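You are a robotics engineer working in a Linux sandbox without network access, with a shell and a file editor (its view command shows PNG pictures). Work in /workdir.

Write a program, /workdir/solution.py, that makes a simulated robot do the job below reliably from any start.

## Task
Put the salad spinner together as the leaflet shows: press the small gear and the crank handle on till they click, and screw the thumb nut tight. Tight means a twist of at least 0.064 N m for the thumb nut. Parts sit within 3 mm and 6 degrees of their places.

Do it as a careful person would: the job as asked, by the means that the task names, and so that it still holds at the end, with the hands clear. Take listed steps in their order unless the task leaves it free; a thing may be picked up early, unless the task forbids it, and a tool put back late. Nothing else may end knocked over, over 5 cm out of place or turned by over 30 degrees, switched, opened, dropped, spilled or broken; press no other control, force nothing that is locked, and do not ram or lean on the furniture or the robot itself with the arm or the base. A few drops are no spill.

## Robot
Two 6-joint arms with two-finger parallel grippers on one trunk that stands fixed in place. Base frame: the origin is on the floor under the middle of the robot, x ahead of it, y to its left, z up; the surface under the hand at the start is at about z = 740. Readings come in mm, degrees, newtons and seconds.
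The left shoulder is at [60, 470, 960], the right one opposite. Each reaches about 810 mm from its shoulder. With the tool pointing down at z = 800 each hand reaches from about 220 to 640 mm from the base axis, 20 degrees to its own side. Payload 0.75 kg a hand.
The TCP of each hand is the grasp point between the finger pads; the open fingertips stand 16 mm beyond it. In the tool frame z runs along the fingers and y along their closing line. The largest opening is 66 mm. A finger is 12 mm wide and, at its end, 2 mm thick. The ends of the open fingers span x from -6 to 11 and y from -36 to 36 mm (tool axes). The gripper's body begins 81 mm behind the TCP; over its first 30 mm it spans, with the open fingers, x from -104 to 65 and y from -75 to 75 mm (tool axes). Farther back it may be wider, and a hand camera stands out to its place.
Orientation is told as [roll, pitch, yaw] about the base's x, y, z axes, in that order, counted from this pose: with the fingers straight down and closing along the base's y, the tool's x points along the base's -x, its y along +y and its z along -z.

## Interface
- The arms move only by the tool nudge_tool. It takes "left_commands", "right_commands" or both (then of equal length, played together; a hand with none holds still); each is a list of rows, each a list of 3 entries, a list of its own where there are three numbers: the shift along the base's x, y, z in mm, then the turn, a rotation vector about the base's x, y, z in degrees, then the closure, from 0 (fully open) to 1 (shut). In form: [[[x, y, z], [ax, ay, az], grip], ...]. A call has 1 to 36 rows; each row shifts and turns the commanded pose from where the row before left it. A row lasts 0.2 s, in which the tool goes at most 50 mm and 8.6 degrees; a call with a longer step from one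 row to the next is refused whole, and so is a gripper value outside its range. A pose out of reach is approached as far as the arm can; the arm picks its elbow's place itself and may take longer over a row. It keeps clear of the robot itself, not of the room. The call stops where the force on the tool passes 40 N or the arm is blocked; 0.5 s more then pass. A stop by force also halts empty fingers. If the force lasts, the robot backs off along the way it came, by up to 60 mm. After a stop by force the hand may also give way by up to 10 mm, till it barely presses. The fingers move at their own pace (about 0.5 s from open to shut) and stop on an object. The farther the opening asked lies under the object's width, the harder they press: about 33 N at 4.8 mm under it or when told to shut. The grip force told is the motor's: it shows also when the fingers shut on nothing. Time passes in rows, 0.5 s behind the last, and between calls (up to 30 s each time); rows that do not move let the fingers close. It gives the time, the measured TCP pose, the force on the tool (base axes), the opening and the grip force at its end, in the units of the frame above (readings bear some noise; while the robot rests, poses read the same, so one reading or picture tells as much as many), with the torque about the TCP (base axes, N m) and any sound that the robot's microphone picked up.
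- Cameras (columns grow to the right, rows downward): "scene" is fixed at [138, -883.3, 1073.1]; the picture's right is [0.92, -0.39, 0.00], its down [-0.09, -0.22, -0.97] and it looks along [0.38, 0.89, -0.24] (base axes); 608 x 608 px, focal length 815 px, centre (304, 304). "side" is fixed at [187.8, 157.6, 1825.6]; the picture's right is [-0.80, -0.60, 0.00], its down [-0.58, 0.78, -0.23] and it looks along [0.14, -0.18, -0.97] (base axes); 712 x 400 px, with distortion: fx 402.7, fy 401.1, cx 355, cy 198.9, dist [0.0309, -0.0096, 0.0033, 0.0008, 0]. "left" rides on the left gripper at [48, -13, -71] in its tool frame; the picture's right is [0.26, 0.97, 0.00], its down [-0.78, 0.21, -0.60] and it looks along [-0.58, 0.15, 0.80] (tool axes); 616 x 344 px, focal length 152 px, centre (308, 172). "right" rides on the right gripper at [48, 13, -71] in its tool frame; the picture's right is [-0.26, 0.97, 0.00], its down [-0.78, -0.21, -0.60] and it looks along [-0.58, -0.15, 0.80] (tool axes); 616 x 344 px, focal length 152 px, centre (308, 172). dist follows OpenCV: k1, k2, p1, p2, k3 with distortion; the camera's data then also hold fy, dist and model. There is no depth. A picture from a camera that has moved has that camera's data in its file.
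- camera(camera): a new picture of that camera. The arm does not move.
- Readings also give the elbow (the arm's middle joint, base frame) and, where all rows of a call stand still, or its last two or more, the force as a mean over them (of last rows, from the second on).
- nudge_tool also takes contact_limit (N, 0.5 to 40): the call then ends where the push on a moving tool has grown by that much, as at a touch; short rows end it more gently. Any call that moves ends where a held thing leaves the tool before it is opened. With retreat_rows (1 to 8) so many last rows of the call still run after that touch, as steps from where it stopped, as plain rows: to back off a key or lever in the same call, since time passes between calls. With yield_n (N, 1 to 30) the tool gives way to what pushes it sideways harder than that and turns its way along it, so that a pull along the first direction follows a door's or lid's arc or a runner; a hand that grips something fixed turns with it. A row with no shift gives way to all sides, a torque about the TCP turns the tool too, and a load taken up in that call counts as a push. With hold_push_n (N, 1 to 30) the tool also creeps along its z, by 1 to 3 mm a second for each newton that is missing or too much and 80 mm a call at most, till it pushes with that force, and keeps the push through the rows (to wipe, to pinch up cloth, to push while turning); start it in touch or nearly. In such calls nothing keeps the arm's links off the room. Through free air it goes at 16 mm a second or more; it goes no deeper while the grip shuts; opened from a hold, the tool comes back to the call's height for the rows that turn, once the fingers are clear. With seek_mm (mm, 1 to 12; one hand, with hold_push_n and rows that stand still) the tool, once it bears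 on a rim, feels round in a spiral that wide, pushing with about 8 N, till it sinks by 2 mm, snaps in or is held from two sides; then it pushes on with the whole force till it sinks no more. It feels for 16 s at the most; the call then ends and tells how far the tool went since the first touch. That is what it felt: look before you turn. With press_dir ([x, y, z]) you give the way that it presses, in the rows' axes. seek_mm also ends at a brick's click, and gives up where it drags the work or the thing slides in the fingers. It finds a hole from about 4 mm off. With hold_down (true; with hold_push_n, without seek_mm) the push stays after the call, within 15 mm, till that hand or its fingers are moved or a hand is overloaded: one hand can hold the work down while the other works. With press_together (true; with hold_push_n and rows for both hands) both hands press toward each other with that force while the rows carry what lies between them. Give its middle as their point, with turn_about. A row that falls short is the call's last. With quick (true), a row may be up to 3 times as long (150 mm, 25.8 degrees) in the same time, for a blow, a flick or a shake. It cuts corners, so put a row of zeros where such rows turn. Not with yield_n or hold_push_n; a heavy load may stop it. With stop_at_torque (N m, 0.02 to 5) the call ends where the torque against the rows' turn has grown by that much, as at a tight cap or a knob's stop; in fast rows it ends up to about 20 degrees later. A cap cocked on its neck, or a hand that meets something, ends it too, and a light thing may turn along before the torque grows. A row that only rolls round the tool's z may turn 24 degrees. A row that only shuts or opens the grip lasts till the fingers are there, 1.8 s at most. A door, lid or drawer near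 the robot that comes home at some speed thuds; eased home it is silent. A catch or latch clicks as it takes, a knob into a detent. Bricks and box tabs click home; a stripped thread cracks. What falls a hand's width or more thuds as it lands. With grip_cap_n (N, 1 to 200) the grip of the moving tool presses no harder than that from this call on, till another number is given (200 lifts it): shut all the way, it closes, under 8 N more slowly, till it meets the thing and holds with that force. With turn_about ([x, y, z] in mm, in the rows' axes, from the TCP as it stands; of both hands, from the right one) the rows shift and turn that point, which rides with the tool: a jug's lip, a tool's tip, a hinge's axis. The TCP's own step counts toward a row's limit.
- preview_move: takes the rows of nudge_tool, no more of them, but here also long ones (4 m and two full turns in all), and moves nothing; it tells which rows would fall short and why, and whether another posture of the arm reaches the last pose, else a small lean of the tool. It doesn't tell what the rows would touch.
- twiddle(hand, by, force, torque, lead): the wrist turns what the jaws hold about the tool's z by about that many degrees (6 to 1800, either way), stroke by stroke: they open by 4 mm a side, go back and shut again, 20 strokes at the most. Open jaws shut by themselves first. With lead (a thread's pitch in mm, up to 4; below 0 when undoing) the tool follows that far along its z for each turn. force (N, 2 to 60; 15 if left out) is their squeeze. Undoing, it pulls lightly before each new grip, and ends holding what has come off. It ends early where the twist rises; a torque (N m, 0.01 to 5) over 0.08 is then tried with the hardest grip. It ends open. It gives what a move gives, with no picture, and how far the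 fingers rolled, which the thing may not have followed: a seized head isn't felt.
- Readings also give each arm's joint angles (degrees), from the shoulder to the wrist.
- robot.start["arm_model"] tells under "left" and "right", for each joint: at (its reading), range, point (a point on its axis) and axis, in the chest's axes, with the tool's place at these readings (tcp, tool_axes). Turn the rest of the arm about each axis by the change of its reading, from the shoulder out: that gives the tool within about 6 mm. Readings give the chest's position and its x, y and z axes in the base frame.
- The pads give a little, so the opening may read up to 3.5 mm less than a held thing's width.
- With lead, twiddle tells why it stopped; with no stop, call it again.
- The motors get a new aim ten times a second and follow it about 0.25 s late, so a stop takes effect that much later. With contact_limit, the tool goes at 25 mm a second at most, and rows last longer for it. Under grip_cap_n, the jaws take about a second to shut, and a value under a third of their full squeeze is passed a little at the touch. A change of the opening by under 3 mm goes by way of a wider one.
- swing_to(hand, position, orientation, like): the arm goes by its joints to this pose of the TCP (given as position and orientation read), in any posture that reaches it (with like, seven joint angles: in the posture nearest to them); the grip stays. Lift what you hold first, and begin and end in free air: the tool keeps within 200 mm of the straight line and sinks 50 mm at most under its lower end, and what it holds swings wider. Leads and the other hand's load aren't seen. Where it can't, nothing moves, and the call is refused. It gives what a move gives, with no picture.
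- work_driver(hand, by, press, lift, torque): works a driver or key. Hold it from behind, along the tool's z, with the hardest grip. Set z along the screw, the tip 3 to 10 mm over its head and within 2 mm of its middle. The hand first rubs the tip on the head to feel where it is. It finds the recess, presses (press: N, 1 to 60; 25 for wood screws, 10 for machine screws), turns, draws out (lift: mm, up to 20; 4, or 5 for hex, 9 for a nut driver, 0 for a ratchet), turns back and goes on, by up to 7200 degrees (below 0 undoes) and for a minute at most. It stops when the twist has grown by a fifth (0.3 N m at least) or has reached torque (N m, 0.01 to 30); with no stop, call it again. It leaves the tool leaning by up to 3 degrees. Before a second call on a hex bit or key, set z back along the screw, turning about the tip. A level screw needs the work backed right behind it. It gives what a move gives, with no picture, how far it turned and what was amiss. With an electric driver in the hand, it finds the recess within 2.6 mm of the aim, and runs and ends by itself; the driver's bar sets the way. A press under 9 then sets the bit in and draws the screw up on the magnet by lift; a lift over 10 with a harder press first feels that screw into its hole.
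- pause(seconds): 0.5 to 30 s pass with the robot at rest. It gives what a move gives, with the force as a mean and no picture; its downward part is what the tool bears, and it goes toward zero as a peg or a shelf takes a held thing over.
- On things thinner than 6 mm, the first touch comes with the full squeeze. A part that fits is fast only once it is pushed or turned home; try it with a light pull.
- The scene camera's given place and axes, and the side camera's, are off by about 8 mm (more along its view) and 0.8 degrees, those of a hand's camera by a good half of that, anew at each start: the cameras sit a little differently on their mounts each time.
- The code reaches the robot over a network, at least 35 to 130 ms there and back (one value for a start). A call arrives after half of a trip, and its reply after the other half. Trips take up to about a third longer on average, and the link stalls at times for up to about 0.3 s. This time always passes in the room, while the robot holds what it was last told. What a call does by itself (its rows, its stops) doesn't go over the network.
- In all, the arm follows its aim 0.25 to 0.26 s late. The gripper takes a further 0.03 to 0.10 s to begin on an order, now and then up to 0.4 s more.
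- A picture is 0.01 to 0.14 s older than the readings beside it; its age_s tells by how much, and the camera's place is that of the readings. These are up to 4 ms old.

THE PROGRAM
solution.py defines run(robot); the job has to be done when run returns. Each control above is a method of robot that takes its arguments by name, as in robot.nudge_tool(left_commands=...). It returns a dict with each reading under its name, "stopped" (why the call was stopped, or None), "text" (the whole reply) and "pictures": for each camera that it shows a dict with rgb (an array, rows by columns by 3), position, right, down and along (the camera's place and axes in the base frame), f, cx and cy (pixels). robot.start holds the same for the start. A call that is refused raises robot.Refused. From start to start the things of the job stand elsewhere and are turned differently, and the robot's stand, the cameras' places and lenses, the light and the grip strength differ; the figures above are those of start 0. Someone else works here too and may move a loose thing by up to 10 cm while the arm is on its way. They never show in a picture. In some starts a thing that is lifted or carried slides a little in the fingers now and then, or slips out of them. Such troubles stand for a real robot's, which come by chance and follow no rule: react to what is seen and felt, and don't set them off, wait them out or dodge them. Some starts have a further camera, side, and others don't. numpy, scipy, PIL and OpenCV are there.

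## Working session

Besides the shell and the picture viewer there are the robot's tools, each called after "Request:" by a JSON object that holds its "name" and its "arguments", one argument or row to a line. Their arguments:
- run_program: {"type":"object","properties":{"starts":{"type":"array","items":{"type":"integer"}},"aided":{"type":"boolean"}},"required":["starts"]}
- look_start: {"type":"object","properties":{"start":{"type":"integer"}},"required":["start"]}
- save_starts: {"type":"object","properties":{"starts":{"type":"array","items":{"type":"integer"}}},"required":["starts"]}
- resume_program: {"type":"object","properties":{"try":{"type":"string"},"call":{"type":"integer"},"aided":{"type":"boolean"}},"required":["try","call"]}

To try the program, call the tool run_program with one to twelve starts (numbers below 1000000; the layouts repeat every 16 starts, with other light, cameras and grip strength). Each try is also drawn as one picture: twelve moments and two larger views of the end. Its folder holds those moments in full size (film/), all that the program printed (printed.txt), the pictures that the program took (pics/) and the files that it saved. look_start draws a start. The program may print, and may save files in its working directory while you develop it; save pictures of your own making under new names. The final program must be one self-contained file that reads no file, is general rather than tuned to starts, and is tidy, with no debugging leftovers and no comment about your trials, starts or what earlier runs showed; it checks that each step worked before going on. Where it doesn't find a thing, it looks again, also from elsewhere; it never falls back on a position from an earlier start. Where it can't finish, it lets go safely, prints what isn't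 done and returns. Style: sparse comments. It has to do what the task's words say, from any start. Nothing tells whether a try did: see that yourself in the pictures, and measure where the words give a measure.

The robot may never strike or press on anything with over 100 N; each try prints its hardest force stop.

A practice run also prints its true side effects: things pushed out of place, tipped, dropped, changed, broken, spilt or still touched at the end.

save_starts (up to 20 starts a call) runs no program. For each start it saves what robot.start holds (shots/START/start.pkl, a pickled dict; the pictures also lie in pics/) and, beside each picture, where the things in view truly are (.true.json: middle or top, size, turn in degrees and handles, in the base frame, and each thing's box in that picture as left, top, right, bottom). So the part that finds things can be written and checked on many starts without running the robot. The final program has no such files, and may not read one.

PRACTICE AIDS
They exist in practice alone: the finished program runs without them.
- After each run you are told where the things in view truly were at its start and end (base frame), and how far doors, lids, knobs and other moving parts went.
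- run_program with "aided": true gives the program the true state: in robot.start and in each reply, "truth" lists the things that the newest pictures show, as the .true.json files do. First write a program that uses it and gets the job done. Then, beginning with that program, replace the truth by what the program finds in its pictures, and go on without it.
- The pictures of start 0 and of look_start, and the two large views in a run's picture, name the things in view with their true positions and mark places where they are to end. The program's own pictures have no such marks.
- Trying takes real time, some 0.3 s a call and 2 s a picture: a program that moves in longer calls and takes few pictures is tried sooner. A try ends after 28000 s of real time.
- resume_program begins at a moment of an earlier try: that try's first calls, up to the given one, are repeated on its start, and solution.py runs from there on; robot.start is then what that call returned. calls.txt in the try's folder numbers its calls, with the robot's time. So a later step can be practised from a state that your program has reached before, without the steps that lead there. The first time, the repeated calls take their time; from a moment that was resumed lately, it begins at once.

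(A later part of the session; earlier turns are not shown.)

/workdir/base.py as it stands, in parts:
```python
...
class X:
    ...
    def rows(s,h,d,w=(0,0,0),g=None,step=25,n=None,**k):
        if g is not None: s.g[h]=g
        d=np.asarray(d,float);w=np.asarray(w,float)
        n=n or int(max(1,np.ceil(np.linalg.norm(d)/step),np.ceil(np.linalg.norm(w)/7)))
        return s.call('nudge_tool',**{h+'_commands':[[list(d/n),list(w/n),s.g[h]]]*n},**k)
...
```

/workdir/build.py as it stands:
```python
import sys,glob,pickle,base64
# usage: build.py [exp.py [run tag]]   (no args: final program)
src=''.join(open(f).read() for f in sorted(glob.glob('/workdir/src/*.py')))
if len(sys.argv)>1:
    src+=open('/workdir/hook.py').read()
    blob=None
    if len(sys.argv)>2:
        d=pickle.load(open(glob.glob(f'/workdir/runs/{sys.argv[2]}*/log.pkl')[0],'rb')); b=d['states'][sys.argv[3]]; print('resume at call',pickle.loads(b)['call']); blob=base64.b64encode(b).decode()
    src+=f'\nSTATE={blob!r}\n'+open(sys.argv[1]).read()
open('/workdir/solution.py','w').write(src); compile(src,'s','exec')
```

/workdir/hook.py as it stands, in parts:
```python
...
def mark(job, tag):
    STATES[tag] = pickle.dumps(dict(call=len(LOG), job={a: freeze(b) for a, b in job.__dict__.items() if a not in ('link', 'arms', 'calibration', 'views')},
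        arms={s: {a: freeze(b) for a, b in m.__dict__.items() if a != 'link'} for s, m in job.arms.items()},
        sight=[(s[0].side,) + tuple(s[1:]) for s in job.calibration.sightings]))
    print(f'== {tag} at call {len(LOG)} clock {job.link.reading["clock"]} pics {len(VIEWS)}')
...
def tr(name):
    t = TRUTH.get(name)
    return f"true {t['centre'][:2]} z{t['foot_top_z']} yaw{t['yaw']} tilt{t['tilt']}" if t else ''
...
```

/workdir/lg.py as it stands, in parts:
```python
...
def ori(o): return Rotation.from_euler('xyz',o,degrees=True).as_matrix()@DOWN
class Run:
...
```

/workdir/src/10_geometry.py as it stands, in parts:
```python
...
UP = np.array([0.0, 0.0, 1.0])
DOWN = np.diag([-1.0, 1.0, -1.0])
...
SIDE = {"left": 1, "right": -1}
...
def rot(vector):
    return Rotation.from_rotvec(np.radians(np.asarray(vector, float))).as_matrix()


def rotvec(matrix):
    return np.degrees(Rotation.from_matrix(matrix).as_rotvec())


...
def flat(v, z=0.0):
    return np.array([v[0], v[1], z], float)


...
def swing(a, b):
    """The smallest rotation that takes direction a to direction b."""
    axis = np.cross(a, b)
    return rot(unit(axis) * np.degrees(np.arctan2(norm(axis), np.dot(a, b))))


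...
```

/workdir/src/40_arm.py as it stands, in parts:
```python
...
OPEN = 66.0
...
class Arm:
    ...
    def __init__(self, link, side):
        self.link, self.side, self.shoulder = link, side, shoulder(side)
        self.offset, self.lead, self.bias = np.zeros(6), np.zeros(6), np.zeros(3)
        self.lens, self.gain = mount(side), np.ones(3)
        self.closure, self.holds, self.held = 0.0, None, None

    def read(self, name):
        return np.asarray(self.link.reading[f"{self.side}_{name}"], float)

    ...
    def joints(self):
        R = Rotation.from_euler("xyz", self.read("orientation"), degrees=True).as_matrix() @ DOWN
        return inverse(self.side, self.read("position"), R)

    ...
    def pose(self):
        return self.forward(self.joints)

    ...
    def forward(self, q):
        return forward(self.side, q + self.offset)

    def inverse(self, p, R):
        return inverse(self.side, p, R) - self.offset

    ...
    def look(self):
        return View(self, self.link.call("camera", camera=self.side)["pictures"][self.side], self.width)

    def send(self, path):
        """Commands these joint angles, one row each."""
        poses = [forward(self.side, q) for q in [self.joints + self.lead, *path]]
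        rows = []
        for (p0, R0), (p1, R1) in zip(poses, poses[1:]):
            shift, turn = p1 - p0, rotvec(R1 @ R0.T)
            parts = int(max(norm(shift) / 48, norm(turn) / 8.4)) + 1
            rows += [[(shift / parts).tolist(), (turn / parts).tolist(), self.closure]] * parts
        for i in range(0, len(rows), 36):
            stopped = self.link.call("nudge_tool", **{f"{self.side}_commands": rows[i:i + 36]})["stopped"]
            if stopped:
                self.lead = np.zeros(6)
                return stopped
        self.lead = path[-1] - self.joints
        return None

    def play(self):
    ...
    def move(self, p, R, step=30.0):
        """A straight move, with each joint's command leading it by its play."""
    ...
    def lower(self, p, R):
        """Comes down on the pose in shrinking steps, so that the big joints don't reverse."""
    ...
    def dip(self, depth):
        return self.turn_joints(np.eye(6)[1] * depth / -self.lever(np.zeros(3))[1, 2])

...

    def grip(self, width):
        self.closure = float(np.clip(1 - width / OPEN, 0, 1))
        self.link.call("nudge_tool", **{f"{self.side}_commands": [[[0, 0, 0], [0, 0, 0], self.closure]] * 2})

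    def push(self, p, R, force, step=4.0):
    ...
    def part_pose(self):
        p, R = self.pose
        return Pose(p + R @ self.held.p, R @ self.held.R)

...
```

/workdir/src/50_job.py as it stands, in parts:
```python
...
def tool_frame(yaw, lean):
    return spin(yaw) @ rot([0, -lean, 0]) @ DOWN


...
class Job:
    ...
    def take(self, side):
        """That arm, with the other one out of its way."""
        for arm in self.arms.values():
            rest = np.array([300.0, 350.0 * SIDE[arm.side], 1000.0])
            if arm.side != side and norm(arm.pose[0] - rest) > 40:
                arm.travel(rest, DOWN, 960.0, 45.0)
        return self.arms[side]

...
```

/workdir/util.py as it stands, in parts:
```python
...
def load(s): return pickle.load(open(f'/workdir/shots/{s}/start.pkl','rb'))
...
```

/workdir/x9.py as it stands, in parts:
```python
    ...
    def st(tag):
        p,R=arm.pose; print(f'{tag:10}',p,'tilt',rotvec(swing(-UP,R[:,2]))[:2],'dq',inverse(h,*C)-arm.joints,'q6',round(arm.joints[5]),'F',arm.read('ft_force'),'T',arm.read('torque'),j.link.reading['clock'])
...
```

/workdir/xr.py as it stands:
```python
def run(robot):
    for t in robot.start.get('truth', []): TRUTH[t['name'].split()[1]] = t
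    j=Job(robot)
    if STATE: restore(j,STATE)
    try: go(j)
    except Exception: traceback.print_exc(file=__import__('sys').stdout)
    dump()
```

```bash
cd /workdir; cat runs/023*/printed.txt | cut -c1-220
```

```text
   [1] right hand out of reach, approached as far as the arm can: row 11 (row 11: the arm would meet the other arm; short by 11.0 mm and 2.0 degrees)
   [2] right hand out of reach, approached as far as the arm can: row 1 (row 1: the arm would meet the other arm; short by 12.0 mm and 1.0 degrees)
   [3] right hand out of reach, approached as far as the arm can: row 1 (row 1: the arm would meet the other arm; short by 11.0 mm and 1.0 degrees)
   [4] right hand out of reach, approached as far as the arm can: row 1 (row 1: the arm would meet the other arm; short by 10.0 mm and 1.0 degrees)
   [5] right hand out of reach, approached as far as the arm can: row 1 (row 1: the arm would meet the other arm; short by 10.0 mm and 1.0 degrees)
   [6] right hand out of reach, approached as far as the arm can: row 1 (row 1: the arm would meet the other arm; short by 9.0 mm and 1.0 degrees)
start      [363.  -80.4 945.3] tilt [-0.54  0.6 ] dq [ 16.83  42.98 -51.69  -0.79   4.09 -21.2 ] q6 3 F [-4.  -9.4 -0.9] T [ 0.57 -0.09  0.11] 7.1
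8.5 {}
to 150     [355.6 -72.2 933.5] tilt [ 4.89 -0.42] dq [ 16.59  45.64 -58.55  -3.42  13.18 -19.98] q6 149 F [6.1 8.1 0.6] T [-0.11  0.16  0.01] 11.3
   [8] right hand out of reach, approached as far as the arm can: row 18 (row 18: the arm would meet the other arm; short by 0.0 mm and 8.0 degrees)
to -150    [380.1 -88.4 946.4] tilt [0.53 0.1 ] dq [  19.06   42.89  -51.33   -1.07    4.95 -187.46] q6 17 F [ 5.  -2.7 -0.8] T [-0.08  0.87 -0.9 ] 15.6
   [9] right hand out of reach, approached as far as the arm can: row 1 (row 1: the arm would meet the other arm; short by 0.0 mm and 6.0 degrees)
to 0       [380.1 -88.3 946.4] tilt [0.53 0.1 ] dq [ 19.05  42.88 -51.3   -1.07   4.94 155.26] q6 17 F [ 5.  -3.1 -0.5] T [-0.06  0.88 -0.88] 16.4
to 150     [353.  -71.2 933.5] tilt [ 4.8  -0.07] dq [  16.36   45.61  -58.49   -3.64   12.88 -197.31] q6 143 F [5.5 8.7 0.1] T [-0.06  0.07  0.03] 20.2
   [11] right hand out of reach, approached as far as the arm can: row 17 (row 17: the arm would meet the other arm; short by 0.0 mm and 5.0 degrees)
to 0       [380.8 -89.6 946.2] tilt [ 0.54 -0.23] dq [ 19.11  43.15 -51.8   -0.82   5.38 149.23] q6 13 F [8.9 0.6 2.2] T [-0.38  1.21 -0.96] 24.3
   [12] right hand out of reach, approached as far as the arm can: row 1 (row 1: the arm would meet the other arm; short by 20.0 mm and 6.0 degrees)
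   [13] right hand out of reach, approached as far as the arm can: row 1 (row 1: the arm would meet the other arm; short by 11.0 mm and 3.0 degrees)
   [14] right hand out of reach, approached as far as the arm can: row 1 (row 1: the arm would meet the other arm; short by 13.0 mm and 3.0 degrees)
   [15] right hand out of reach, approached as far as the arm can: row 1 (row 1: the arm would meet the other arm; short by 11.0 mm and 3.0 degrees)
   [16] right hand out of reach, approached as far as the arm can: row 1 (row 1: the arm would meet the other arm; short by 11.0 mm and 3.0 degrees)
   [17] right hand out of reach, approached as far as the arm can: row 1 (row 1: the arm would meet the other arm; short by 10.0 mm and 3.0 degrees)
again      [380.9 -89.3 945.9] tilt [ 0.54 -0.22] dq [ 34.14  53.44 -51.73   1.84   1.08  54.26] q6 13 F [8.7 0.7 1.5] T [-0.18  1.14 -0.87] 29.3
23 {}
   [18] right hand out of reach, approached as far as the arm can: row 1 (row 1: the arm would meet the other arm; short by 0.0 mm and 23.0 degrees)
to 150     [380.9 -89.2 945.9] tilt [ 0.54 -0.22] dq [  34.13   53.43  -51.71    1.84    1.07 -168.51] q6 13 F [9.4 0.5 2.2] T [-0.17  1.11 -0.83] 30.1
   [19] right hand out of reach, approached as far as the arm can: row 6 (row 6: the arm would meet the other arm; short by 0.0 mm and 3.0 degrees)
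   [19] stopped in row 6 (right hand): the arm was blocked (hand on the other arm); the commanded pose is now the measured one
to -150    [ 400.5 -107.5  933.1] tilt [-0.46  3.87] dq [ 38.13  50.35 -49.06  -0.45  -2.09  91.31] q6 -50 F [6.4 6.4 1. ] T [-0.07  0.19 -0.04] 31.8
to 0       [ 403.8 -112.1  929.4] tilt [-1.48  1.77] dq [ 37.88  51.01 -50.85   1.77  -0.22  90.19] q6 1 F [8.6 8.6 1. ] T [-0.14  0.19  0.02] 33.0
to 150     [ 400.6 -109.1  940.9] tilt [-5.69  3.37] dq [  36.72   48.04  -43.72    3.41   -8.54 -270.21] q6 150 F [-6.8 -6.7 -1.7] T [ 0.1  -0.15  0.03] 35.0
to 0       [ 402.2 -110.3  930.1] tilt [-1.67  1.73] dq [ 37.55  50.92 -50.55   1.92  -0.53  89.82] q6 0 F [8.1 8.6 0.1] T [-0.18  0.11  0.04] 37.1
   [23] right hand out of reach, approached as far as the arm can: row 2 (row 2: the arm would meet the other arm; short by 28.0 mm and 3.0 degrees)
   [24] right hand out of reach, approached as far as the arm can: row 1 (row 1: the arm would meet the other arm; short by 11.0 mm and 1.0 degrees)
   [25] right hand out of reach, approached as far as the arm can: row 1 (row 1: the arm would meet the other arm; short by 11.0 mm and 1.0 degrees)
   [26] right hand out of reach, approached as far as the arm can: row 1 (row 1: the arm would meet the other arm; short by 9.0 mm and 1.0 degrees)
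   [27] right hand out of reach, approached as far as the arm can: row 1 (row 1: the arm would meet the other arm; short by 11.0 mm and 1.0 degrees)
   [28] right hand out of reach, approached as far as the arm can: row 1 (row 1: the arm would meet the other arm; short by 11.0 mm and 1.0 degrees)
again      [386.6 -85.2 936.6] tilt [-0.17  0.41] dq [ 45.6   54.26 -49.2   -1.99  -6.56  65.84] q6 0 F [-5.5 -5.4 -1.3] T [ 0.01 -0.09 -0.02] 42.3
20 {'stop_at_torque': 0.08}
to 150     [387.9 -85.1 926.8] tilt [ 0.43 -0.99] dq [  45.44   54.73  -51.91   -1.3    -2.95 -294.53] q6 150 F [ 8.   9.5 -0.2] T [-0.13  0.16 -0.03] 44.5
   [30] right hand out of reach, approached as far as the arm can: row 9 (row 9: the arm would meet the other arm; short by 0.0 mm and 8.0 degrees)
to -150    [386.9 -86.4 938.5] tilt [0.14 0.04] dq [ 45.68  54.86 -49.86  -1.91  -6.02 -73.63] q6 -11 F [-4.4 -6.2 -0.8] T [ 0.11 -0.05  0.02] 47.0
to 0       [387.1 -86.3 938.4] tilt [0.14 0.01] dq [ 45.69  54.83 -49.82  -1.89  -6.01 -72.92] q6 -1 F [0.6 1.4 1.2] T [-0.22  0.1   0.01] 47.8
to 150     [387.5 -86.  927.9] tilt [ 0.38 -0.68] dq [ 45.55  54.8  -51.81  -1.51  -3.36 -73.33] q6 150 F [ 7.8  8.8 -0.8] T [-0.1   0.11 -0.01] 50.0
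to 0       [387.4 -86.  938.5] tilt [0.26 0.3 ] dq [ 45.81  54.66 -49.52  -2.2   -6.24 -73.56] q6 0 F [-4.3 -3.8  0.1] T [0.03 0.03 0.  ] 52.2
   [34] right hand out of reach, approached as far as the arm can: row 1 (row 1: the arm would meet the other arm; short by 21.0 mm and 2.0 degrees)
   [35] right hand out of reach, approached as far as the arm can: row 1 (row 1: the arm would meet the other arm; short by 11.0 mm and 1.0 degrees)
   [36] right hand out of reach, approached as far as the arm can: row 1 (row 1: the arm would meet the other arm; short by 10.0 mm and 1.0 degrees)
   [37] right hand out of reach, approached as far as the arm can: row 1 (row 1: the arm would meet the other arm; short by 10.0 mm and 1.0 degrees)
   [38] right hand out of reach, approached as far as the arm can: row 1 (row 1: the arm would meet the other arm; short by 10.0 mm and 1.0 degrees)
   [39] right hand out of reach, approached as far as the arm can: row 1 (row 1: the arm would meet the other arm; short by 10.0 mm and 1.0 degrees)
again      [387.6 -85.9 938.3] tilt [0.26 0.3 ] dq [  52.13   57.02  -49.47   -2.6    -6.68 -101.96] q6 0 F [-2.6 -2.7 -0.6] T [0.03 0.03 0.  ] 57.3
8.5 {'stop_at_torque': 0.08}
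   [40] right hand out of reach, approached as far as the arm can: row 15 (row 15: the arm would meet the other arm; short by 0.0 mm and 6.0 degrees)
to 150     [389.6 -86.  926.9] tilt [-1.14 -2.98] dq [ 50.96  57.1  -51.88   0.9   -3.35 -72.8 ] q6 121 F [7.  8.4 0.2] T [ 0.03  0.06 -0.01] 60.9
   [41] right hand out of reach, approached as far as the arm can: row 16 (row 16: the arm would meet the other arm; short by 1.0 mm and 8.0 degrees)
to -150    [387.  -85.2 937.1] tilt [0.03 0.22] dq [ 51.94  56.84 -49.4   -2.38  -6.7  144.56] q6 -7 F [-4.  -5.9 -1.4] T [ 0.17 -0.11 -0.02] 64.7
to 0       [387.1 -85.1 937.1] tilt [0.05 0.22] dq [ 51.95  56.83 -49.38  -2.39  -6.68 145.13] q6 -1 F [-4.9 -5.7  0.3] T [-0.02 -0.02  0.03] 65.6
   [43] right hand out of reach, approached as far as the arm can: row 16 (row 16: the arm would meet the other arm; short by 0.0 mm and 8.0 degrees)
to 150     [388.4 -87.  926.4] tilt [-1.41 -3.1 ] dq [  50.82   57.3   -52.33    1.18   -3.26 -190.5 ] q6 126 F [-0.9 -1.2 -3. ] T [ 0.2  -0.06 -0.02] 69.4
to 0       [386.  -85.2 937.4] tilt [0.11 0.3 ] dq [ 51.9   57.01 -49.63  -2.49  -6.62 171.24] q6 -2 F [-4.5 -5.  -0.5] T [-0.03 -0.03  0.  ] 73.1
   [45] right hand out of reach, approached as far as the arm can: row 1 (row 1: the arm would meet the other arm; short by 31.0 mm and 2.0 degrees)
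   [46] right hand out of reach, approached as far as the arm can: row 1 (row 1: the arm would meet the other arm; short by 10.0 mm and 1.0 degrees)
   [47] right hand out of reach, approached as far as the arm can: row 1 (row 1: the arm would meet the other arm; short by 10.0 mm and 1.0 degrees)
   [48] right hand out of reach, approached as far as the arm can: row 1 (row 1: the arm would meet the other arm; short by 11.0 mm and 1.0 degrees)
   [49] right hand out of reach, approached as far as the arm can: row 1 (row 1: the arm would meet the other arm; short by 10.0 mm and 1.0 degrees)
   [50] right hand out of reach, approached as far as the arm can: row 1 (row 1: the arm would meet the other arm; short by 10.0 mm and 1.0 degrees)
again      [386.4 -85.2 937.1] tilt [0.11 0.3 ] dq [ 56.    58.37 -49.57  -3.4   -6.65 153.96] q6 -2 F [-1.9 -2.4  0.2] T [-0.1   0.05  0.  ] 78.1
```

```bash
cd /workdir && cat > t20.py <<'E'
from lg import *
from scipy.optimize import least_squares
def track(L,st,h,x):
    p=np.array(st[h+'_position'],float)+x[:3]; R=rot(x[3:6])@DOWN; out=[]; last=None
    for i,(n,k,r) in enumerate(L):
        if n!='nudge_tool' or h+'_commands' not in k: continue
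        if r['stopped'] or 'out of reach' in r['text']: print('stop',i,r['stopped'],r['text'][:100]); break
        for s,w,g in k[h+'_commands']:
            p=p+s; R=rot(w)@R
        mp=np.array(r[h+'_position']); mR=ori(r[h+'_orientation']); q=inverse(h,mp,mR)
        out.append((i+1,inverse(h,p,R)-q,q,q-(last if last is not None else q),np.array(r[h+'_ft_force']),np.array(r[h+'_torque']),mp,mR)); last=q
    return out
def torques(h,o):
    _,dq,q,mv,F,T,mp,mR=o; t=[]
    for j in range(6):
        p2,R2=forward(h,q+np.eye(6)[j]*1e-3); t.append((p2-mp)@F/np.radians(1e-3)/1000*0+((p2-forward(h,q)[0])@F/1000+np.radians(rotvec(R2@forward(h,q)[1].T))@T)/np.radians(1e-3))
    return np.array(t)
if __name__=='__main__':
    L=Run('014').log; st=load(4)
    for h in SIDE:
        print(h,st[h+'_position'],st[h+'_orientation'])
        o=track(L,st,h,np.zeros(6))
        for a in o[::2]: print(a[0],'dq',a[1],'tau',torques(h,a),'mv',a[3].round(1))
E
python3 t20.py
```

```text
left [349.5, 41.4, 975.0] [0.9, 0.5, -0.3]
1 dq [ 0.02 -1.02  2.18  0.   -2.49  0.38] tau [-0.15 -0.08 -2.17 -0.14 -1.35 -0.01] mv [0. 0. 0. 0. 0. 0.]
10 dq [ 0.11 -0.27  0.65 -0.35 -1.61  0.24] tau [ 0.03  0.27  1.33  0.09  1.19 -0.01] mv [  1.3  10.5   0.4  -0.7  -8.9 -27.5]
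13 dq [ 0.03 -2.01  0.5  -0.28 -1.14  0.41] tau [ 0.03  1.71  0.56 -0.05 -0.45  0.01] mv [-0.  -1.2 -3.5  0.   4.7 -0. ]
15 dq [ 0.27 -0.23  1.43 -0.44 -1.95  0.51] tau [ 0.31 -1.53 -1.11  0.08 -0.33 -0.01] mv [-0.   2.6  0.2  0.  -3.7 -0. ]
18 dq [-0.15 -1.06  2.05 -0.12 -1.5   0.68] tau [-0.01 -0.49 -2.16 -0.03 -1.19 -0.03] mv [ -1.5 -62.2  76.1  -0.6   2.1  26.8]
48 dq [ 0.21 -2.46  2.2  -0.25 -2.5   0.6 ] tau [-0.32  1.76  1.06  0.01  0.09  0.01] mv [ 0.   0.3 -4.   0.   3.3 -0. ]
50 dq [-0.09  0.8   0.61 -0.34 -1.54  0.31] tau [ 0.13 -0.84 -0.58 -0.02  0.06 -0.02] mv [ -0.4   8.8   4.1   0.4 -12.5  -0.6]
53 dq [-0.23  1.08  0.22 -0.29 -1.47  0.46] tau [-0.23 -1.04 -0.91  0.   -0.13  0.06] mv [-0.3  1.5  0.6 -0.3 -2.4 -0.2]
55 dq [ 0.16  1.16 -0.83 -0.05 -1.4   0.22] tau [-0.54  0.25  1.73 -0.25  1.13 -0.04] mv [-0.   0.8 -0.3  0.1 -0.4 -0.4]
57 dq [ 0.02 -0.66 -0.46 -0.47 -1.26  0.74] tau [ 0.09  1.85  0.74  0.01 -0.3  -0.01] mv [-0.  -3.1 -0.5  0.4  3.8 -0.2]
59 dq [-0.02 -0.21  0.48 -0.15 -1.09  0.08] tau [-0.45  2.22  3.54 -0.17  2.46  0.02] mv [ 29.2  32.4 -55.   -0.8  22.8  -0.1]
62 dq [-0.05  0.15  1.13 -0.17 -1.91  0.23] tau [-0.04 -1.22 -1.06  0.06 -0.36 -0.01] mv [ 0.5  1.8  2.9 -0.3 -5.   0.8]
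64 dq [ 0.18  0.16 -0.15 -0.03 -1.1   0.32] tau [-0.12  1.98  3.49 -0.14  2.35 -0.07] mv [ 0.1  1.2 -1.1  0.   0.4  0.1]
66 dq [ 0.29 -1.93  1.1  -0.32 -1.55  0.73] tau [-0.11  0.13 -2.8  -0.15 -2.77 -0.02] mv [ 0.  -0.   0.2 -0.  -0.1  0. ]
68 dq [ 0.2  -1.71  0.56 -0.2  -1.42  0.38] tau [-0.15  0.65 -2.38  0.01 -2.51  0.01] mv [ 0.  -0.1  0.4 -0.1 -1.   0.2]
70 dq [ 0.12  0.48 -0.24 -0.2  -1.23  0.29] tau [-0.52  0.77  1.58 -0.11  1.25  0.02] mv [ 0.   0.6 -0.   0.  -0.1 -0.3]
72 dq [-0.    0.71  0.45 -0.21 -1.21  0.29] tau [ 0.66 -2.35 -0.12  0.15  0.85 -0.03] mv [ 0.   0.   0.7 -0.  -0.8  0. ]
74 dq [-0.06  1.71 -0.12 -0.2  -0.98  0.27] tau [ 0.19 -8.3  -4.18  0.04  0.1   0.01] mv [-0.  -0.1  0.1 -0.  -0.3 -0. ]
76 dq [ 0.12 -0.46  0.32 -0.22 -1.19  0.35] tau [-0.21  0.15  0.14  0.02 -0.01  0.03] mv [ 0. -0.  0. -0. -0.  0.]
78 dq [ 0.13 -1.78  0.63 -0.28 -1.42  0.58] tau [ 0.87  1.93  0.89  0.33 -0.21 -0.01] mv [ 0.  -4.3 -8.9  0.1 12.9 -0.3]
81 dq [ 0.2  -0.05  1.31 -0.36 -1.69  0.86] tau [-0.5  -0.13  0.32 -0.22  0.43 -0.03] mv [-0.1  1.4  0.6 -0.1 -1.   0.2]
84 dq [ 0.09  0.48  0.47 -0.16 -1.35  0.04] tau [-0.52 -1.28 -0.86 -0.27 -0.15 -0.02] mv [ 0.2  5.1  4.2  0.1 -9.7  0. ]
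87 dq [-0.27  0.25  0.86 -0.23 -1.76  0.26] tau [-0.24 -1.71 -1.25 -0.13 -0.32 -0.03] mv [-0.2  0.2  1.9  0.  -2.6 -0.3]
89 dq [-0.34  0.31 -0.16 -0.23 -1.07  0.14] tau [-0.22  1.48  3.27  0.07  2.52  0.07] mv [-0.   1.  -0.9  0.   0.6 -0. ]
91 dq [-0.2  -1.87 -0.19 -0.27 -1.06  0.4 ] tau [ 0.05  2.47  0.72  0.08 -0.62 -0.  ] mv [-0.  -2.  -0.8  0.   3.  -0.2]
93 dq [-0.34  0.68 -1.21 -0.18 -0.42  0.1 ] tau [-0.16  1.51  3.38  0.04  2.38 -0.  ] mv [26.9 -9.2 18.3  0.1 -8.7  0.4]
96 dq [ 0.19 -0.1   1.1  -0.38 -1.74  0.58] tau [-0.17 -1.5  -1.27 -0.09 -0.36 -0.01] mv [ 0.4  0.2  0.6 -0.2 -2.   0.2]
98 dq [ 0.23 -0.03  0.98 -0.52 -1.78  0.69] tau [ 0.12  0.12  0.83  0.03  0.77 -0.01] mv [-0.   0.2  0.1 -0.  -0.1 -0. ]
100 dq [ 0.25 -0.15  1.09 -0.52 -1.78  0.69] tau [-0.05 -1.3  -1.51 -0.   -0.66  0.01] mv [-0.   0.  -0.  -0.  -0.5 -0. ]
102 dq [ 0.15 -0.1   0.48 -0.29 -1.55  0.51] tau [-0.34 -0.81 -0.93 -0.1  -0.37 -0.  ] mv [-0.  -0.   0.2 -0.  -0.3 -0. ]
104 dq [ 0.15  0.44  0.61 -0.32 -1.28  0.38] tau [-0.22 -1.83 -1.91 -0.15 -0.75 -0.01] mv [-0.1  0.1  0.8  0.2 -0.7 -0. ]
106 dq [ 0.19  0.7   0.33 -0.43 -1.18  0.66] tau [-0.52 -1.04  1.26 -0.13  1.44  0.02] mv [ 0.   0.1 -0.2  0.   0.3 -0. ]
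108 dq [ 0.09 -0.64  0.61 -0.39 -1.2   0.59] tau [-0.15 -1.76 -3.26 -0.05 -2.03 -0.02] mv [ 0.  -0.1  0.2 -0.  -0.2  0. ]
110 dq [ 0.15 -1.64  0.1  -0.3  -1.21  0.5 ] tau [-0.32  2.2   0.81 -0.05 -0.41  0.02] mv [-0.  -2.4 -2.3 -0.1  4.9  0.1]
112 dq [-0.07  0.24 -0.05 -0.09 -0.82  0.11] tau [-0.72  1.15  2.87 -0.28  2.42  0.04] mv [ -0.3   5.6 -12.1   0.2   9.4   0. ]
115 dq [-0.31 -0.73  1.94 -0.16 -1.54  0.05] tau [ 0.1  -0.1  -1.62 -0.06 -1.21 -0.01] mv [-28.1 -63.7  78.6  -0.6 -12.3  27. ]
right [384.9, -361.7, 1019.6] [-0.2, 0.7, 0.1]
5 dq [-0.23 -0.01 -0.26 -0.   -0.8   0.23] tau [-0.14  0.39  2.16  0.01  1.45  0.02] mv [0. 0. 0. 0. 0. 0.]
9 dq [ 0.4  -0.6   1.11 -0.07 -0.88  0.33] tau [ 0.01 -0.26 -1.79 -0.07 -1.25 -0.03] mv [ -0.  -47.7  58.3   0.3 -13.3  -4. ]
20 dq [-0.05  0.06  0.63 -0.32 -1.08 -0.05] tau [ 0.24 -1.08 -1.02  0.15 -0.18  0.01] mv [ 0.5  1.7  2.5 -0.3 -4.6  0.1]
23 dq [-0.28  0.21 -0.57  0.04 -0.43  0.08] tau [0.44 1.61 3.06 0.19 1.96 0.03] mv [ -0.4  19.7 -34.2  -0.   15.1  -0.4]
26 dq [ 0.07 -1.98 -0.23 -0.1  -0.5   0.13] tau [-0.11  1.8  -0.04  0.02 -0.97  0.01] mv [-0.1 -1.8 -2.   0.1  3.4  0.4]
28 dq [ 0.38 -0.27  0.78 -0.19 -0.95  0.75] tau [-0.03 -1.4  -1.    0.05 -0.17  0.  ] mv [-0.1  0.1  1.9 -0.4 -2.4  0.5]
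31 dq [-0.4   0.5   0.19  0.76 -1.14 -0.62] tau [ 0.41 -1.21 -0.93  0.07 -0.09 -0.03] mv [-0.1  3.3  2.9  1.6 -7.6 -2.5]
33 dq [-0.03  0.55 -0.09  0.37 -0.66 -0.36] tau [-0.29 -0.81 -0.4   0.    0.12  0.06] mv [ 0.3  0.3  0.6 -0.8 -1.5  0.9]
35 dq [-0.12 -1.76 -0.74  0.42 -0.59 -0.28] tau [ 0.56  3.19  1.67  0.06  0.02 -0.05] mv [ 0.1 -3.8 -2.5 -0.3  7.1 -0.2]
37 dq [ 0.14  0.07  0.21  0.13 -1.15 -0.07] tau [ 0.44  0.03 -0.14  0.22  0.17  0.05] mv [ 0.   2.4  1.8 -0.2 -4.6  1. ]
39 dq [ 0.    0.26  0.04  0.14 -1.14 -0.17] tau [ 0.17  0.03 -0.05  0.12  0.21  0.04] mv [ 0.   0.4  0.4 -0.3 -1.6  0.2]
41 dq [ 0.33  0.97  0.31  0.29 -1.38  0.05] tau [-0.88 -5.5  -1.89 -0.37  0.71 -0.05] mv [-0.   0.  -0.   0.1 -0.1  0.2]
43 dq [ 0.07 -1.79  0.07  0.3  -0.86 -0.39] tau [ 0.07  1.95  1.06  0.05 -0.1   0.02] mv [ 0.4 -5.2 -0.7  0.1  6.7  0.1]
45 dq [-0.21 -1.11  1.2  -0.04 -0.54 -0.07] tau [ 0.01 -0.29 -1.78  0.01 -1.18  0.01] mv [-30.3 -34.1  31.9   2.6  13.5 -71.4]
118 dq [ 0.28 -2.83  1.63 -0.2  -1.64  0.28] tau [-0.33 -0.28 -2.76 -0.09 -2.99  0.01] mv [-0.1 -0.9 -2.1 -0.1  2.7 -0.1]
120 dq [ 0.34  0.25  0.49 -0.41 -1.63  0.22] tau [-0.18 -1.48 -1.07  0.1  -0.1   0.07] mv [  0.9   4.    6.6  -1.  -11.5  -0.5]
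123 dq [-0.01  0.32 -0.26  0.05 -0.94  0.25] tau [-0.43 -0.38  1.09 -0.22  0.99  0.01] mv [-0.   1.6 -0.3  0.4 -2.1 -0.4]
125 dq [-0.    0.18 -0.26 -0.04 -1.46 -0.24] tau [-0.37 -0.07  2.23 -0.17  1.8   0.02] mv [-0.   0.8 -0.6  0.1  0.1 -0.1]
127 dq [ 0.06 -2.06 -0.43  0.06 -0.57  0.18] tau [ 0.01  2.75  1.01 -0.   -0.42  0.04] mv [-0.  -2.2 -0.3 -0.3  2.8  0. ]
129 dq [ 0.19 -0.21 -0.47 -0.32 -0.57  0.6 ] tau [-0.16  0.31  1.07  0.02  1.04  0.01] mv [ 40.   12.  -21.5  -7.    7.7  75.4]
132 dq [ 0.22 -2.47  0.64  0.01 -0.84  0.2 ] tau [-0.18 -0.33 -3.34 -0.13 -3.12 -0.02] mv [ 0.2 -0.4  1.7  0.6 -1.7 -0.6]
134 dq [-0.11 -0.5   0.11 -0.34 -0.67  0.04] tau [ 0.12 -0.24 -0.09  0.04  0.12 -0.02] mv [ 0.   0.3  0.  -0.3 -0.7  0.5]
136 dq [-0.13 -0.63  0.88  0.13 -1.07 -0.08] tau [ 0.15 -0.76 -0.87 -0.01 -0.37  0.  ] mv [-0.   0.1  1.1  0.3 -0.9 -0.2]
138 dq [-0.14 -0.42  0.58  0.12 -0.78 -0.08] tau [-0.13 -1.22 -0.85 -0.12 -0.12  0.02] mv [ 0.   0.1  0.9 -0.  -1.   0. ]
140 dq [-0.01 -0.57  1.44 -0.11 -1.29  0.25] tau [ 0.11 -5.28 -3.82  0.25 -0.9  -0.  ] mv [-0.1  0.2  0.2  0.1 -0.8 -0.1]
142 dq [ 0.16  0.47  1.29 -0.33 -0.97  0.41] tau [-0.41 -9.16 -5.83  0.1  -0.88  0.01] mv [ 0.  -0.1  0.1  0.  -0.2  0. ]
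144 dq [ 0.15 -1.38  0.52 -0.13 -0.7   0.37] tau [ 0.2   0.3  -0.79  0.08 -0.92 -0.03] mv [-0.1 -0.1  0.1 -0.1  0.1 -0. ]
146 dq [ 0.12 -2.62  1.26 -0.13 -1.23  0.04] tau [-0.04  1.93  1.03 -0.09 -0.05  0.01] mv [-0.  -0.4 -2.1  0.1  2.2  0.1]
```

```bash
cd /workdir && cat xr.py - > x9.py <<'E'
def go(j):
    h='right'; arm=j.take(h)
    ori=lambda o: Rotation.from_euler('xyz',o,degrees=True).as_matrix()@DOWN
    C=[arm.read('position'),DOWN]
    _c=j.link.call
    def call(n,**k):
        for s,w,g in k.get('right_commands',()): C[0]=C[0]+s; C[1]=rot(w)@C[1]
        return _c(n,**k)
    j.link.call=call
    def st(tag):
        p,R=arm.pose; print(f'{tag:10}',p,'tilt',rotvec(swing(-UP,R[:,2]))[:2],'dq',inverse(h,*C)-arm.joints,'q6',round(arm.joints[5]),'F',arm.read('ft_force'),'T',arm.read('torque')[2],j.link.reading['clock'])
    def roll(to,step,**k):
        angle=to-arm.joints[5]; axis=C[1][:,2]; n=int(abs(angle)/step)+1
        return j.link.call('nudge_tool',right_commands=[[[0,0,0],(axis*angle/n).tolist(),arm.closure]]*n,**k)['stopped']
    R=tool_frame(55,0); p=np.array([355,-37,900.])
    arm.move(p+40*UP,R); arm.lower(p,R); st('start')
    for step,k in ((23,{}),(20,dict(stop_at_torque=.08))):
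        print(step,k)
        for to in (150,-150,0,150,0): roll(to,step,**k); st(f'to {to}')
        arm.move(p+25*UP,R); arm.lower(p,R); st('again')
    arm.move(p+60*UP,R)
    o=[0,0,50.]; j.link.call('swing_to',hand=h,position=[355,-37,980.],orientation=o,like=arm.read('joint angles').tolist()); C[:]=np.array([355,-37,980.]),ori(o); arm.lead=np.zeros(6); st('swung')
    arm.move(p+40*UP,R); arm.lower(p,R); st('start')
    for to in (150,-150,0): roll(to,23); st(f'to {to}')
E
python3 build.py x9.py
```

```text
(no output)
```

Request:
{"name": "run_program", "arguments": {
  "starts": [4],
  "aided": true
}}

```text
start 4: the program ran to its end; ended at 54 s after 32 calls; force stops 0; side effects: none; picture: runs/024_start4/film.png
truly, at the start (base frame, mm): spinner bowl middle [420.0, -29.0, 783.0], turned 83.0 degrees; spinner basket middle [429.0, 288.0, 776.0], turned -89.0 degrees; drive disc middle [584.0, 187.0, 766.0], turned -89.0 degrees; spinner lid middle [552.0, -310.0, 771.0], turned -90.0 degrees; crank wheel middle [372.0, -429.0, 762.0], turned 149.0 degrees; small gear middle [306.0, -170.0, 747.0], turned -55.0 degrees; thumb nut middle [422.0, -301.0, 751.0], turned -22.0 degrees; crank handle middle [334.0, -263.0, 759.0], turned -91.0 degrees; black parts tray middle [490.0, -355.0, 746.0], turned -90.0 degrees; grey parts tray middle [505.0, 240.0, 746.0], turned -89.0 degrees; green napkin middle [497.0, -686.0, 758.0]
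truly, at the end (base frame, mm): spinner bowl middle [420.0, -29.0, 783.0], turned 83.0 degrees; spinner basket middle [429.0, 288.0, 776.0], turned -89.0 degrees; drive disc middle [584.0, 187.0, 766.0], turned -89.0 degrees; spinner lid middle [552.0, -310.0, 771.0], turned -90.0 degrees; crank wheel middle [372.0, -429.0, 762.0], turned 149.0 degrees; small gear middle [306.0, -170.0, 747.0], turned -55.0 degrees; thumb nut middle [422.0, -301.0, 751.0], turned -22.0 degrees; crank handle middle [334.0, -263.0, 759.0], turned -91.0 degrees; grey parts tray middle [505.0, 240.0, 746.0], turned -89.0 degrees; black parts tray middle [490.0, -355.0, 746.0], turned -90.0 degrees
start      [353.6 -38.2 899.7] tilt [-0.08  0.06] dq [-0.09  0.34 -0.2  -0.03 -0.55  0.26] q6 1 F [1.3 2.1 2. ] T 0.04 8.4
23 {}
to 150     [354.1 -39.4 895.4] tilt [-0.68  0.35] dq [-0.   -0.24 -0.02  0.07 -0.81  0.33] q6 150 F [-2.9 -5.  -0.2] T -0.03 10.5
to -150    [354.9 -39.2 895.5] tilt [-0.79  0.52] dq [ 0.08 -0.52  0.51 -0.01 -1.24 -0.38] q6 -149 F [-6.5 -7.9 -0.3] T -0.01 13.9
to 0       [355.1 -39.  893.9] tilt [-0.67  0.44] dq [ 0.09 -0.55  0.25 -0.02 -0.81  0.51] q6 -1 F [-0.4 -1.5  0.6] T 0.0 15.9
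to 150     [354.8 -39.  893.8] tilt [-0.77  0.36] dq [ 0.02 -0.55  0.23  0.11 -0.83  0.3 ] q6 150 F [-0.9 -1.   0.3] T 0.01 17.9
to 0       [354.9 -38.1 893.3] tilt [-0.49  0.34] dq [ 0.03 -0.57  0.16 -0.03 -0.51 -0.08] q6 0 F [1.1 0.  0.4] T -0.01 20.2
again      [354.2 -36.6 898.9] tilt [-0.03  0.14] dq [-0.12 -0.    0.27  0.01 -0.68 -0.02] q6 0 F [1.4 1.9 1.9] T 0.01 24.0
20 {'stop_at_torque': 0.08}
to 150     [353.8 -37.9 894.8] tilt [-0.66  0.55] dq [-0.08 -0.51  0.38  0.03 -1.04  0.14] q6 150 F [0.8 1.6 1.8] T -0.02 26.2
to -150    [354.6 -37.9 895.8] tilt [-0.93  0.56] dq [-0.07 -0.75  0.99  0.17 -1.64 -0.5 ] q6 -149 F [-3.2 -6.2 -0.9] T -0.01 29.9
to 0       [355.1 -37.5 894. ] tilt [-0.56  0.61] dq [ 0.05 -0.76  0.66 -0.08 -1.02  0.42] q6 -1 F [3.1 5.3 1.5] T 0.01 32.1
to 150     [355.2 -38.8 892.7] tilt [-0.86  0.57] dq [ 0.06 -0.77  0.43  0.13 -1.    0.4 ] q6 150 F [-3.9 -5.7 -1.6] T 0.0 34.3
to 0       [354.8 -38.4 892. ] tilt [-0.68  0.6 ] dq [ 0.05 -0.73  0.21 -0.   -0.7  -0.3 ] q6 1 F [-1.2 -1.4 -0.4] T 0.0 36.8
again      [354.9 -37.  899.3] tilt [ 0.02 -0.14] dq [ 0.21 -0.01  0.6   0.09 -1.1   0.04] q6 1 F [1.1 1.  2.6] T 0.0 40.6
swung      [353.6 -38.7 972.2] tilt [-0.91  0.63] dq [-0.02 -0.41 -0.78 -0.    0.09  0.28] q6 5 F [-6.1 -8.9 -2.5] T 0.01 42.7
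start      [355.5 -36.7 899.1] tilt [-0.08  0.06] dq [-0.07 -0.82  0.75 -0.1  -0.84  0.04] q6 1 F [0.1 0.  2.2] T -0.03 46.4
to 150     [354.8 -38.1 895. ] tilt [-0.19  0.11] dq [-0.06 -0.77 -0.15 -0.09 -0.12  0.14] q6 150 F [-0.5  0.3  1.5] T -0.02 48.6
to -150    [354.7 -38.6 894.7] tilt [-0.4   0.14] dq [-0.07 -0.82 -0.11  0.01 -0.29 -0.18] q6 -150 F [-2.7 -3.4 -0.2] T 0.01 52.0
to 0       [354.  -38.9 893.8] tilt [-0.47  0.2 ] dq [-0.11 -0.8  -0.34  0.01 -0.18  0.25] q6 0 F [2.1 1.4 0.9] T 0.01 54.0
```

```bash
cd /workdir; cat runs/024*/printed.txt | cut -c1-220
```

```text
start      [353.6 -38.2 899.7] tilt [-0.08  0.06] dq [-0.09  0.34 -0.2  -0.03 -0.55  0.26] q6 1 F [1.3 2.1 2. ] T 0.04 8.4
23 {}
to 150     [354.1 -39.4 895.4] tilt [-0.68  0.35] dq [-0.   -0.24 -0.02  0.07 -0.81  0.33] q6 150 F [-2.9 -5.  -0.2] T -0.03 10.5
to -150    [354.9 -39.2 895.5] tilt [-0.79  0.52] dq [ 0.08 -0.52  0.51 -0.01 -1.24 -0.38] q6 -149 F [-6.5 -7.9 -0.3] T -0.01 13.9
to 0       [355.1 -39.  893.9] tilt [-0.67  0.44] dq [ 0.09 -0.55  0.25 -0.02 -0.81  0.51] q6 -1 F [-0.4 -1.5  0.6] T 0.0 15.9
to 150     [354.8 -39.  893.8] tilt [-0.77  0.36] dq [ 0.02 -0.55  0.23  0.11 -0.83  0.3 ] q6 150 F [-0.9 -1.   0.3] T 0.01 17.9
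to 0       [354.9 -38.1 893.3] tilt [-0.49  0.34] dq [ 0.03 -0.57  0.16 -0.03 -0.51 -0.08] q6 0 F [1.1 0.  0.4] T -0.01 20.2
again      [354.2 -36.6 898.9] tilt [-0.03  0.14] dq [-0.12 -0.    0.27  0.01 -0.68 -0.02] q6 0 F [1.4 1.9 1.9] T 0.01 24.0
20 {'stop_at_torque': 0.08}
to 150     [353.8 -37.9 894.8] tilt [-0.66  0.55] dq [-0.08 -0.51  0.38  0.03 -1.04  0.14] q6 150 F [0.8 1.6 1.8] T -0.02 26.2
to -150    [354.6 -37.9 895.8] tilt [-0.93  0.56] dq [-0.07 -0.75  0.99  0.17 -1.64 -0.5 ] q6 -149 F [-3.2 -6.2 -0.9] T -0.01 29.9
to 0       [355.1 -37.5 894. ] tilt [-0.56  0.61] dq [ 0.05 -0.76  0.66 -0.08 -1.02  0.42] q6 -1 F [3.1 5.3 1.5] T 0.01 32.1
to 150     [355.2 -38.8 892.7] tilt [-0.86  0.57] dq [ 0.06 -0.77  0.43  0.13 -1.    0.4 ] q6 150 F [-3.9 -5.7 -1.6] T 0.0 34.3
to 0       [354.8 -38.4 892. ] tilt [-0.68  0.6 ] dq [ 0.05 -0.73  0.21 -0.   -0.7  -0.3 ] q6 1 F [-1.2 -1.4 -0.4] T 0.0 36.8
again      [354.9 -37.  899.3] tilt [ 0.02 -0.14] dq [ 0.21 -0.01  0.6   0.09 -1.1   0.04] q6 1 F [1.1 1.  2.6] T 0.0 40.6
swung      [353.6 -38.7 972.2] tilt [-0.91  0.63] dq [-0.02 -0.41 -0.78 -0.    0.09  0.28] q6 5 F [-6.1 -8.9 -2.5] T 0.01 42.7
start      [355.5 -36.7 899.1] tilt [-0.08  0.06] dq [-0.07 -0.82  0.75 -0.1  -0.84  0.04] q6 1 F [0.1 0.  2.2] T -0.03 46.4
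to 150     [354.8 -38.1 895. ] tilt [-0.19  0.11] dq [-0.06 -0.77 -0.15 -0.09 -0.12  0.14] q6 150 F [-0.5  0.3  1.5] T -0.02 48.6
to -150    [354.7 -38.6 894.7] tilt [-0.4   0.14] dq [-0.07 -0.82 -0.11  0.01 -0.29 -0.18] q6 -150 F [-2.7 -3.4 -0.2] T 0.01 52.0
to 0       [354.  -38.9 893.8] tilt [-0.47  0.2 ] dq [-0.11 -0.8  -0.34  0.01 -0.18  0.25] q6 0 F [2.1 1.4 0.9] T 0.01 54.0
```

```bash
cd /workdir && python3 - <<'E'
s=open('src/40_arm.py').read()
s=s.replace('''        self.closure, self.holds, self.held = 0.0, None, None
''','''        self.closure, self.holds, self.held, self.command = 0.0, None, None, DOWN
''')
s=s.replace('''    def send(self, path):''','''    def play_rows(self, rows, **limits):
        """Plays rows of (shift, turn) and keeps track of the commanded orientation."""
        for i in range(0, len(rows), 36):
            batch = [[list(map(float, shift)), list(map(float, turn)), self.closure] for shift, turn in rows[i:i + 36]]
            stopped = self.link.call("nudge_tool", **{f"{self.side}_commands": batch}, **limits)["stopped"]
            if stopped:
                self.lead, self.command = np.zeros(6), forward(self.side, self.joints)[1]
                return stopped
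            for _, turn, _ in batch:
                self.command = rot(turn) @ self.command
        return None

    def roll(self, angle, step=23.0, **limits):
        """Turns the last joint alone."""
        count = int(abs(angle) / step) + 1
        return self.play_rows([(np.zeros(3), self.command[:, 2] * angle / count)] * count, **limits)

    def send(self, path):''')
s=s.replace('''            rows += [[(shift / parts).tolist(), (turn / parts).tolist(), self.closure]] * parts
        for i in range(0, len(rows), 36):
            stopped = self.link.call("nudge_tool", **{f"{self.side}_commands": rows[i:i + 36]})["stopped"]
            if stopped:
                self.lead = np.zeros(6)
                return stopped
        self.lead = path[-1] - self.joints
        return None
''','''            rows += [(shift / parts, turn / parts)] * parts
        stopped = self.play_rows(rows)
        if not stopped:
            self.lead = path[-1] - self.joints
        return stopped
''')
s=s.replace('''    def grip(self, width):
        self.closure = float(np.clip(1 - width / OPEN, 0, 1))
        self.link.call("nudge_tool", **{f"{self.side}_commands": [[[0, 0, 0], [0, 0, 0], self.closure]] * 2})
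''','''    def grip(self, width, **limits):
        self.closure = float(np.clip(1 - width / OPEN, 0, 1))
        self.play_rows([(np.zeros(3), np.zeros(3))] * 2, **limits)
''')
open('src/40_arm.py','w').write(s)
E
python3 - <<'E'
from lg import *
L=Run('014').log[:148]+Run('015').log[:44]+Run('016').log[:74]+Run('019').log[:15]
R=DOWN
for n,k,r in L:
    for s,w,g in k.get('right_commands',()): R=rot(w)@R
open('/workdir/cmd.txt','w').write(repr(R.tolist()))
E
(cat xr.py; echo "CMD=$(cat cmd.txt)"; cat <<'E'
def go(j):
    arm=j.arms['right']; stud=arm.part_pose().p; arm.command=np.array(CMD)
    def st(tag,r=None):
        p,R=arm.pose; print(f'{tag:6}',p-flat(stud,15.65),'tilt',rotvec(swing(-UP,R[:,2]))[:2],'q6',round(arm.joints[5]),'F',arm.read('ft_force'),'T',arm.read('torque')[2],'w',arm.width,arm.read('grasp_force'),tr('nut')[5:],tr('lid')[5:18],tr('lid')[34:],j.link.reading['clock'])
    st('start'); arm.send([arm.joints]); st('relax')
    for k in range(12):
        s=arm.roll(150-arm.joints[5],20 if k<5 else 10,stop_at_torque=0.08,grip_cap_n=15); st('turn')
        if s: break
        arm.grip(36); st('open')
        z=arm.pose[0][2]-15.65
        if abs(z-870)>2: arm.dip(z-870); arm.send([arm.joints]); st('dip')
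        arm.roll(-150-arm.joints[5]); st('back')
        arm.grip(0); mark(j,f's{k}')
    for i in range(4):
        j.link.call('pause',seconds=.5); st('rest')
    arm.look(); mark(j,'tight')
E
) > x8.py; python3 build.py x8.py 019 'down0'
```

```text
resume at call 15
```

Request:
{"name": "resume_program", "arguments": {
  "try": "019_start4",
  "call": 281,
  "aided": true
}}

```text
start 4: the program ran to its end; ended at 432 s after 41 calls; force stops 0; side effects: sp nut is still touched; sp wheel does not stay where it was left; sp lid does not stay where it was left; picture: runs/025_start4/film.png
truly, at the start (base frame, mm): spinner bowl middle [420.0, -29.0, 783.0], turned 83.0 degrees; spinner basket middle [429.0, 288.0, 776.0], turned -89.0 degrees; drive disc middle [584.0, 187.0, 766.0], turned -89.0 degrees; spinner lid middle [552.0, -310.0, 771.0], turned -90.0 degrees; crank wheel middle [372.0, -429.0, 762.0], turned 149.0 degrees; small gear middle [306.0, -170.0, 747.0], turned -55.0 degrees; thumb nut middle [422.0, -301.0, 751.0], turned -22.0 degrees; crank handle middle [334.0, -263.0, 759.0], turned -91.0 degrees; black parts tray middle [490.0, -355.0, 746.0], turned -90.0 degrees; grey parts tray middle [505.0, 240.0, 746.0], turned -89.0 degrees; green napkin middle [497.0, -686.0, 758.0]
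truly, at the end (base frame, mm): spinner bowl middle [389.0, 3.0, 783.0], turned 87.0 degrees; spinner basket middle [388.0, 4.0, 781.0], turned -116.0 degrees; drive disc middle [389.0, 3.0, 829.0], turned -116.0 degrees; spinner lid middle [388.0, 3.0, 847.0], turned -134.0 degrees; crank wheel middle [346.0, -41.0, 860.0], turned -136.0 degrees; small gear middle [389.0, 3.0, 848.0], turned 9.0 degrees; thumb nut middle [353.0, -34.0, 871.0], turned 2.0 degrees; crank handle middle [334.0, -263.0, 759.0], turned -91.0 degrees; grey parts tray middle [505.0, 240.0, 746.0], turned -89.0 degrees; black parts tray middle [490.0, -355.0, 746.0], turned -90.0 degrees
.91] q6 150 F [-4.8 -6.6 -1.6] T 0.0 w 36.1 0.0 [356.0, -37.0] z[866.0, 880.0] yaw102.0 tilt0 [389.0, 2.0]  yaw-130.0 tilt0 387.0
back   [  2.27   0.08 869.89] tilt [-1.46  0.95] q6 -149 F [-5.  -8.  -1.5] T 0.02 w 36.1 0.1 [356.0, -37.0] z[866.0, 880.0] yaw102.0 tilt0 [389.0, 2.0]  yaw-130.0 tilt0 390.4
== s4 at call 27 clock 391.9 pics 0
turn   [  0.79   1.69 869.79] tilt [-1.34  0.49] q6 150 F [-5.  -7.3 -0.7] T 0.04 w 25.8 15.8 [355.0, -37.0] z[866.0, 880.0] yaw162.0 tilt1 [389.0, 1.0]  yaw-130.0 tilt1 398.5
open   [  0.29   1.   870.1 ] tilt [-1.63  0.71] q6 150 F [-4.  -6.6 -2.9] T 0.04 w 36.1 0.0 [356.0, -37.0] z[865.0, 879.0] yaw162.0 tilt0 [388.0, 2.0]  yaw-130.0 tilt0 400.6
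back   [  2.99   1.88 871.38] tilt [-1.16  0.53] q6 -150 F [-4.1 -6.4 -0.7] T -0.01 w 36.1 0.0 [356.0, -37.0] z[865.0, 879.0] yaw162.0 tilt0 [388.0, 2.0]  yaw-130.0 tilt0 404.1
== s5 at call 31 clock 405.5 pics 0
turn   [  0.91   3.   871.18] tilt [-0.93  0.56] q6 150 F [-4.8 -6.8 -0.1] T 0.02 w 25.8 16.3 [355.0, -37.0] z[864.0, 879.0] yaw-138.0 tilt1 [389.0, 2.0]  yaw-131.0 tilt1 414.1
open   [  0.3    2.5  871.09] tilt [-1.22  0.78] q6 150 F [-2.9 -4.4 -1.5] T -0.01 w 36.0 0.1 [355.0, -37.0] z[864.0, 878.0] yaw-138.0 tilt0 [388.0, 2.0]  yaw-130.0 tilt0 416.6
back   [  1.49   1.59 869.88] tilt [-1.16  0.53] q6 -149 F [-1.9 -3.1 -1.1] T 0.04 w 36.0 0.1 [355.0, -37.0] z[864.0, 878.0] yaw-138.0 tilt0 [388.0, 2.0]  yaw-130.0 tilt0 420.2
== s6 at call 35 clock 421.6 pics 0
   [36] stopped in row 23 (right hand): the torque grew by the amount asked; the commanded pose is now the measured one
turn   [ -2.37   4.33 870.09] tilt [-1.24  0.65] q6 70 F [-5.  -7.2  0.1] T -0.05 w 26.2 12.4 [353.0, -34.0] z[864.0, 878.0] yaw1.0 tilt0 [388.0, 2.0]  yaw-134.0 tilt0 427.0
rest   [ -2.37   4.23 870.19] tilt [-1.24  0.65] q6 70 F [-4.6 -7.1 -0.3] T -0.05 w 26.2 13.0 [353.0, -34.0] z[864.0, 878.0] yaw1.0 tilt0 [388.0, 2.0]  yaw-134.0 tilt0 428.1
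rest   [ -2.27   4.33 870.29] tilt [-1.24  0.65] q6 70 F [-4.8 -4.9 -0.1] T 0.0 w 26.2 12.8 [353.0, -34.0] z[864.0, 878.0] yaw1.0 tilt0 [388.0, 2.0]  yaw-134.0 tilt0 429.3
rest   [ -2.27   4.33 870.29] tilt [-1.24  0.65] q6 70 F [-3.7 -5.3  0.6] T -0.03 w 26.2 13.0 [353.0, -34.0] z[864.0, 878.0] yaw2.0 tilt0 [388.0, 3.0]  yaw-134.0 tilt0 430.4
rest   [ -2.16   4.43 870.39] tilt [-1.24  0.65] q6 70 F [-4.2 -4.7  0.9] T -0.02 w 26.2 12.7 [353.0, -34.0] z[864.0, 878.0] yaw2.0 tilt0 [388.0, 3.0]  yaw-134.0 tilt0 431.5
== tight at call 41 clock 431.5 pics 1
```

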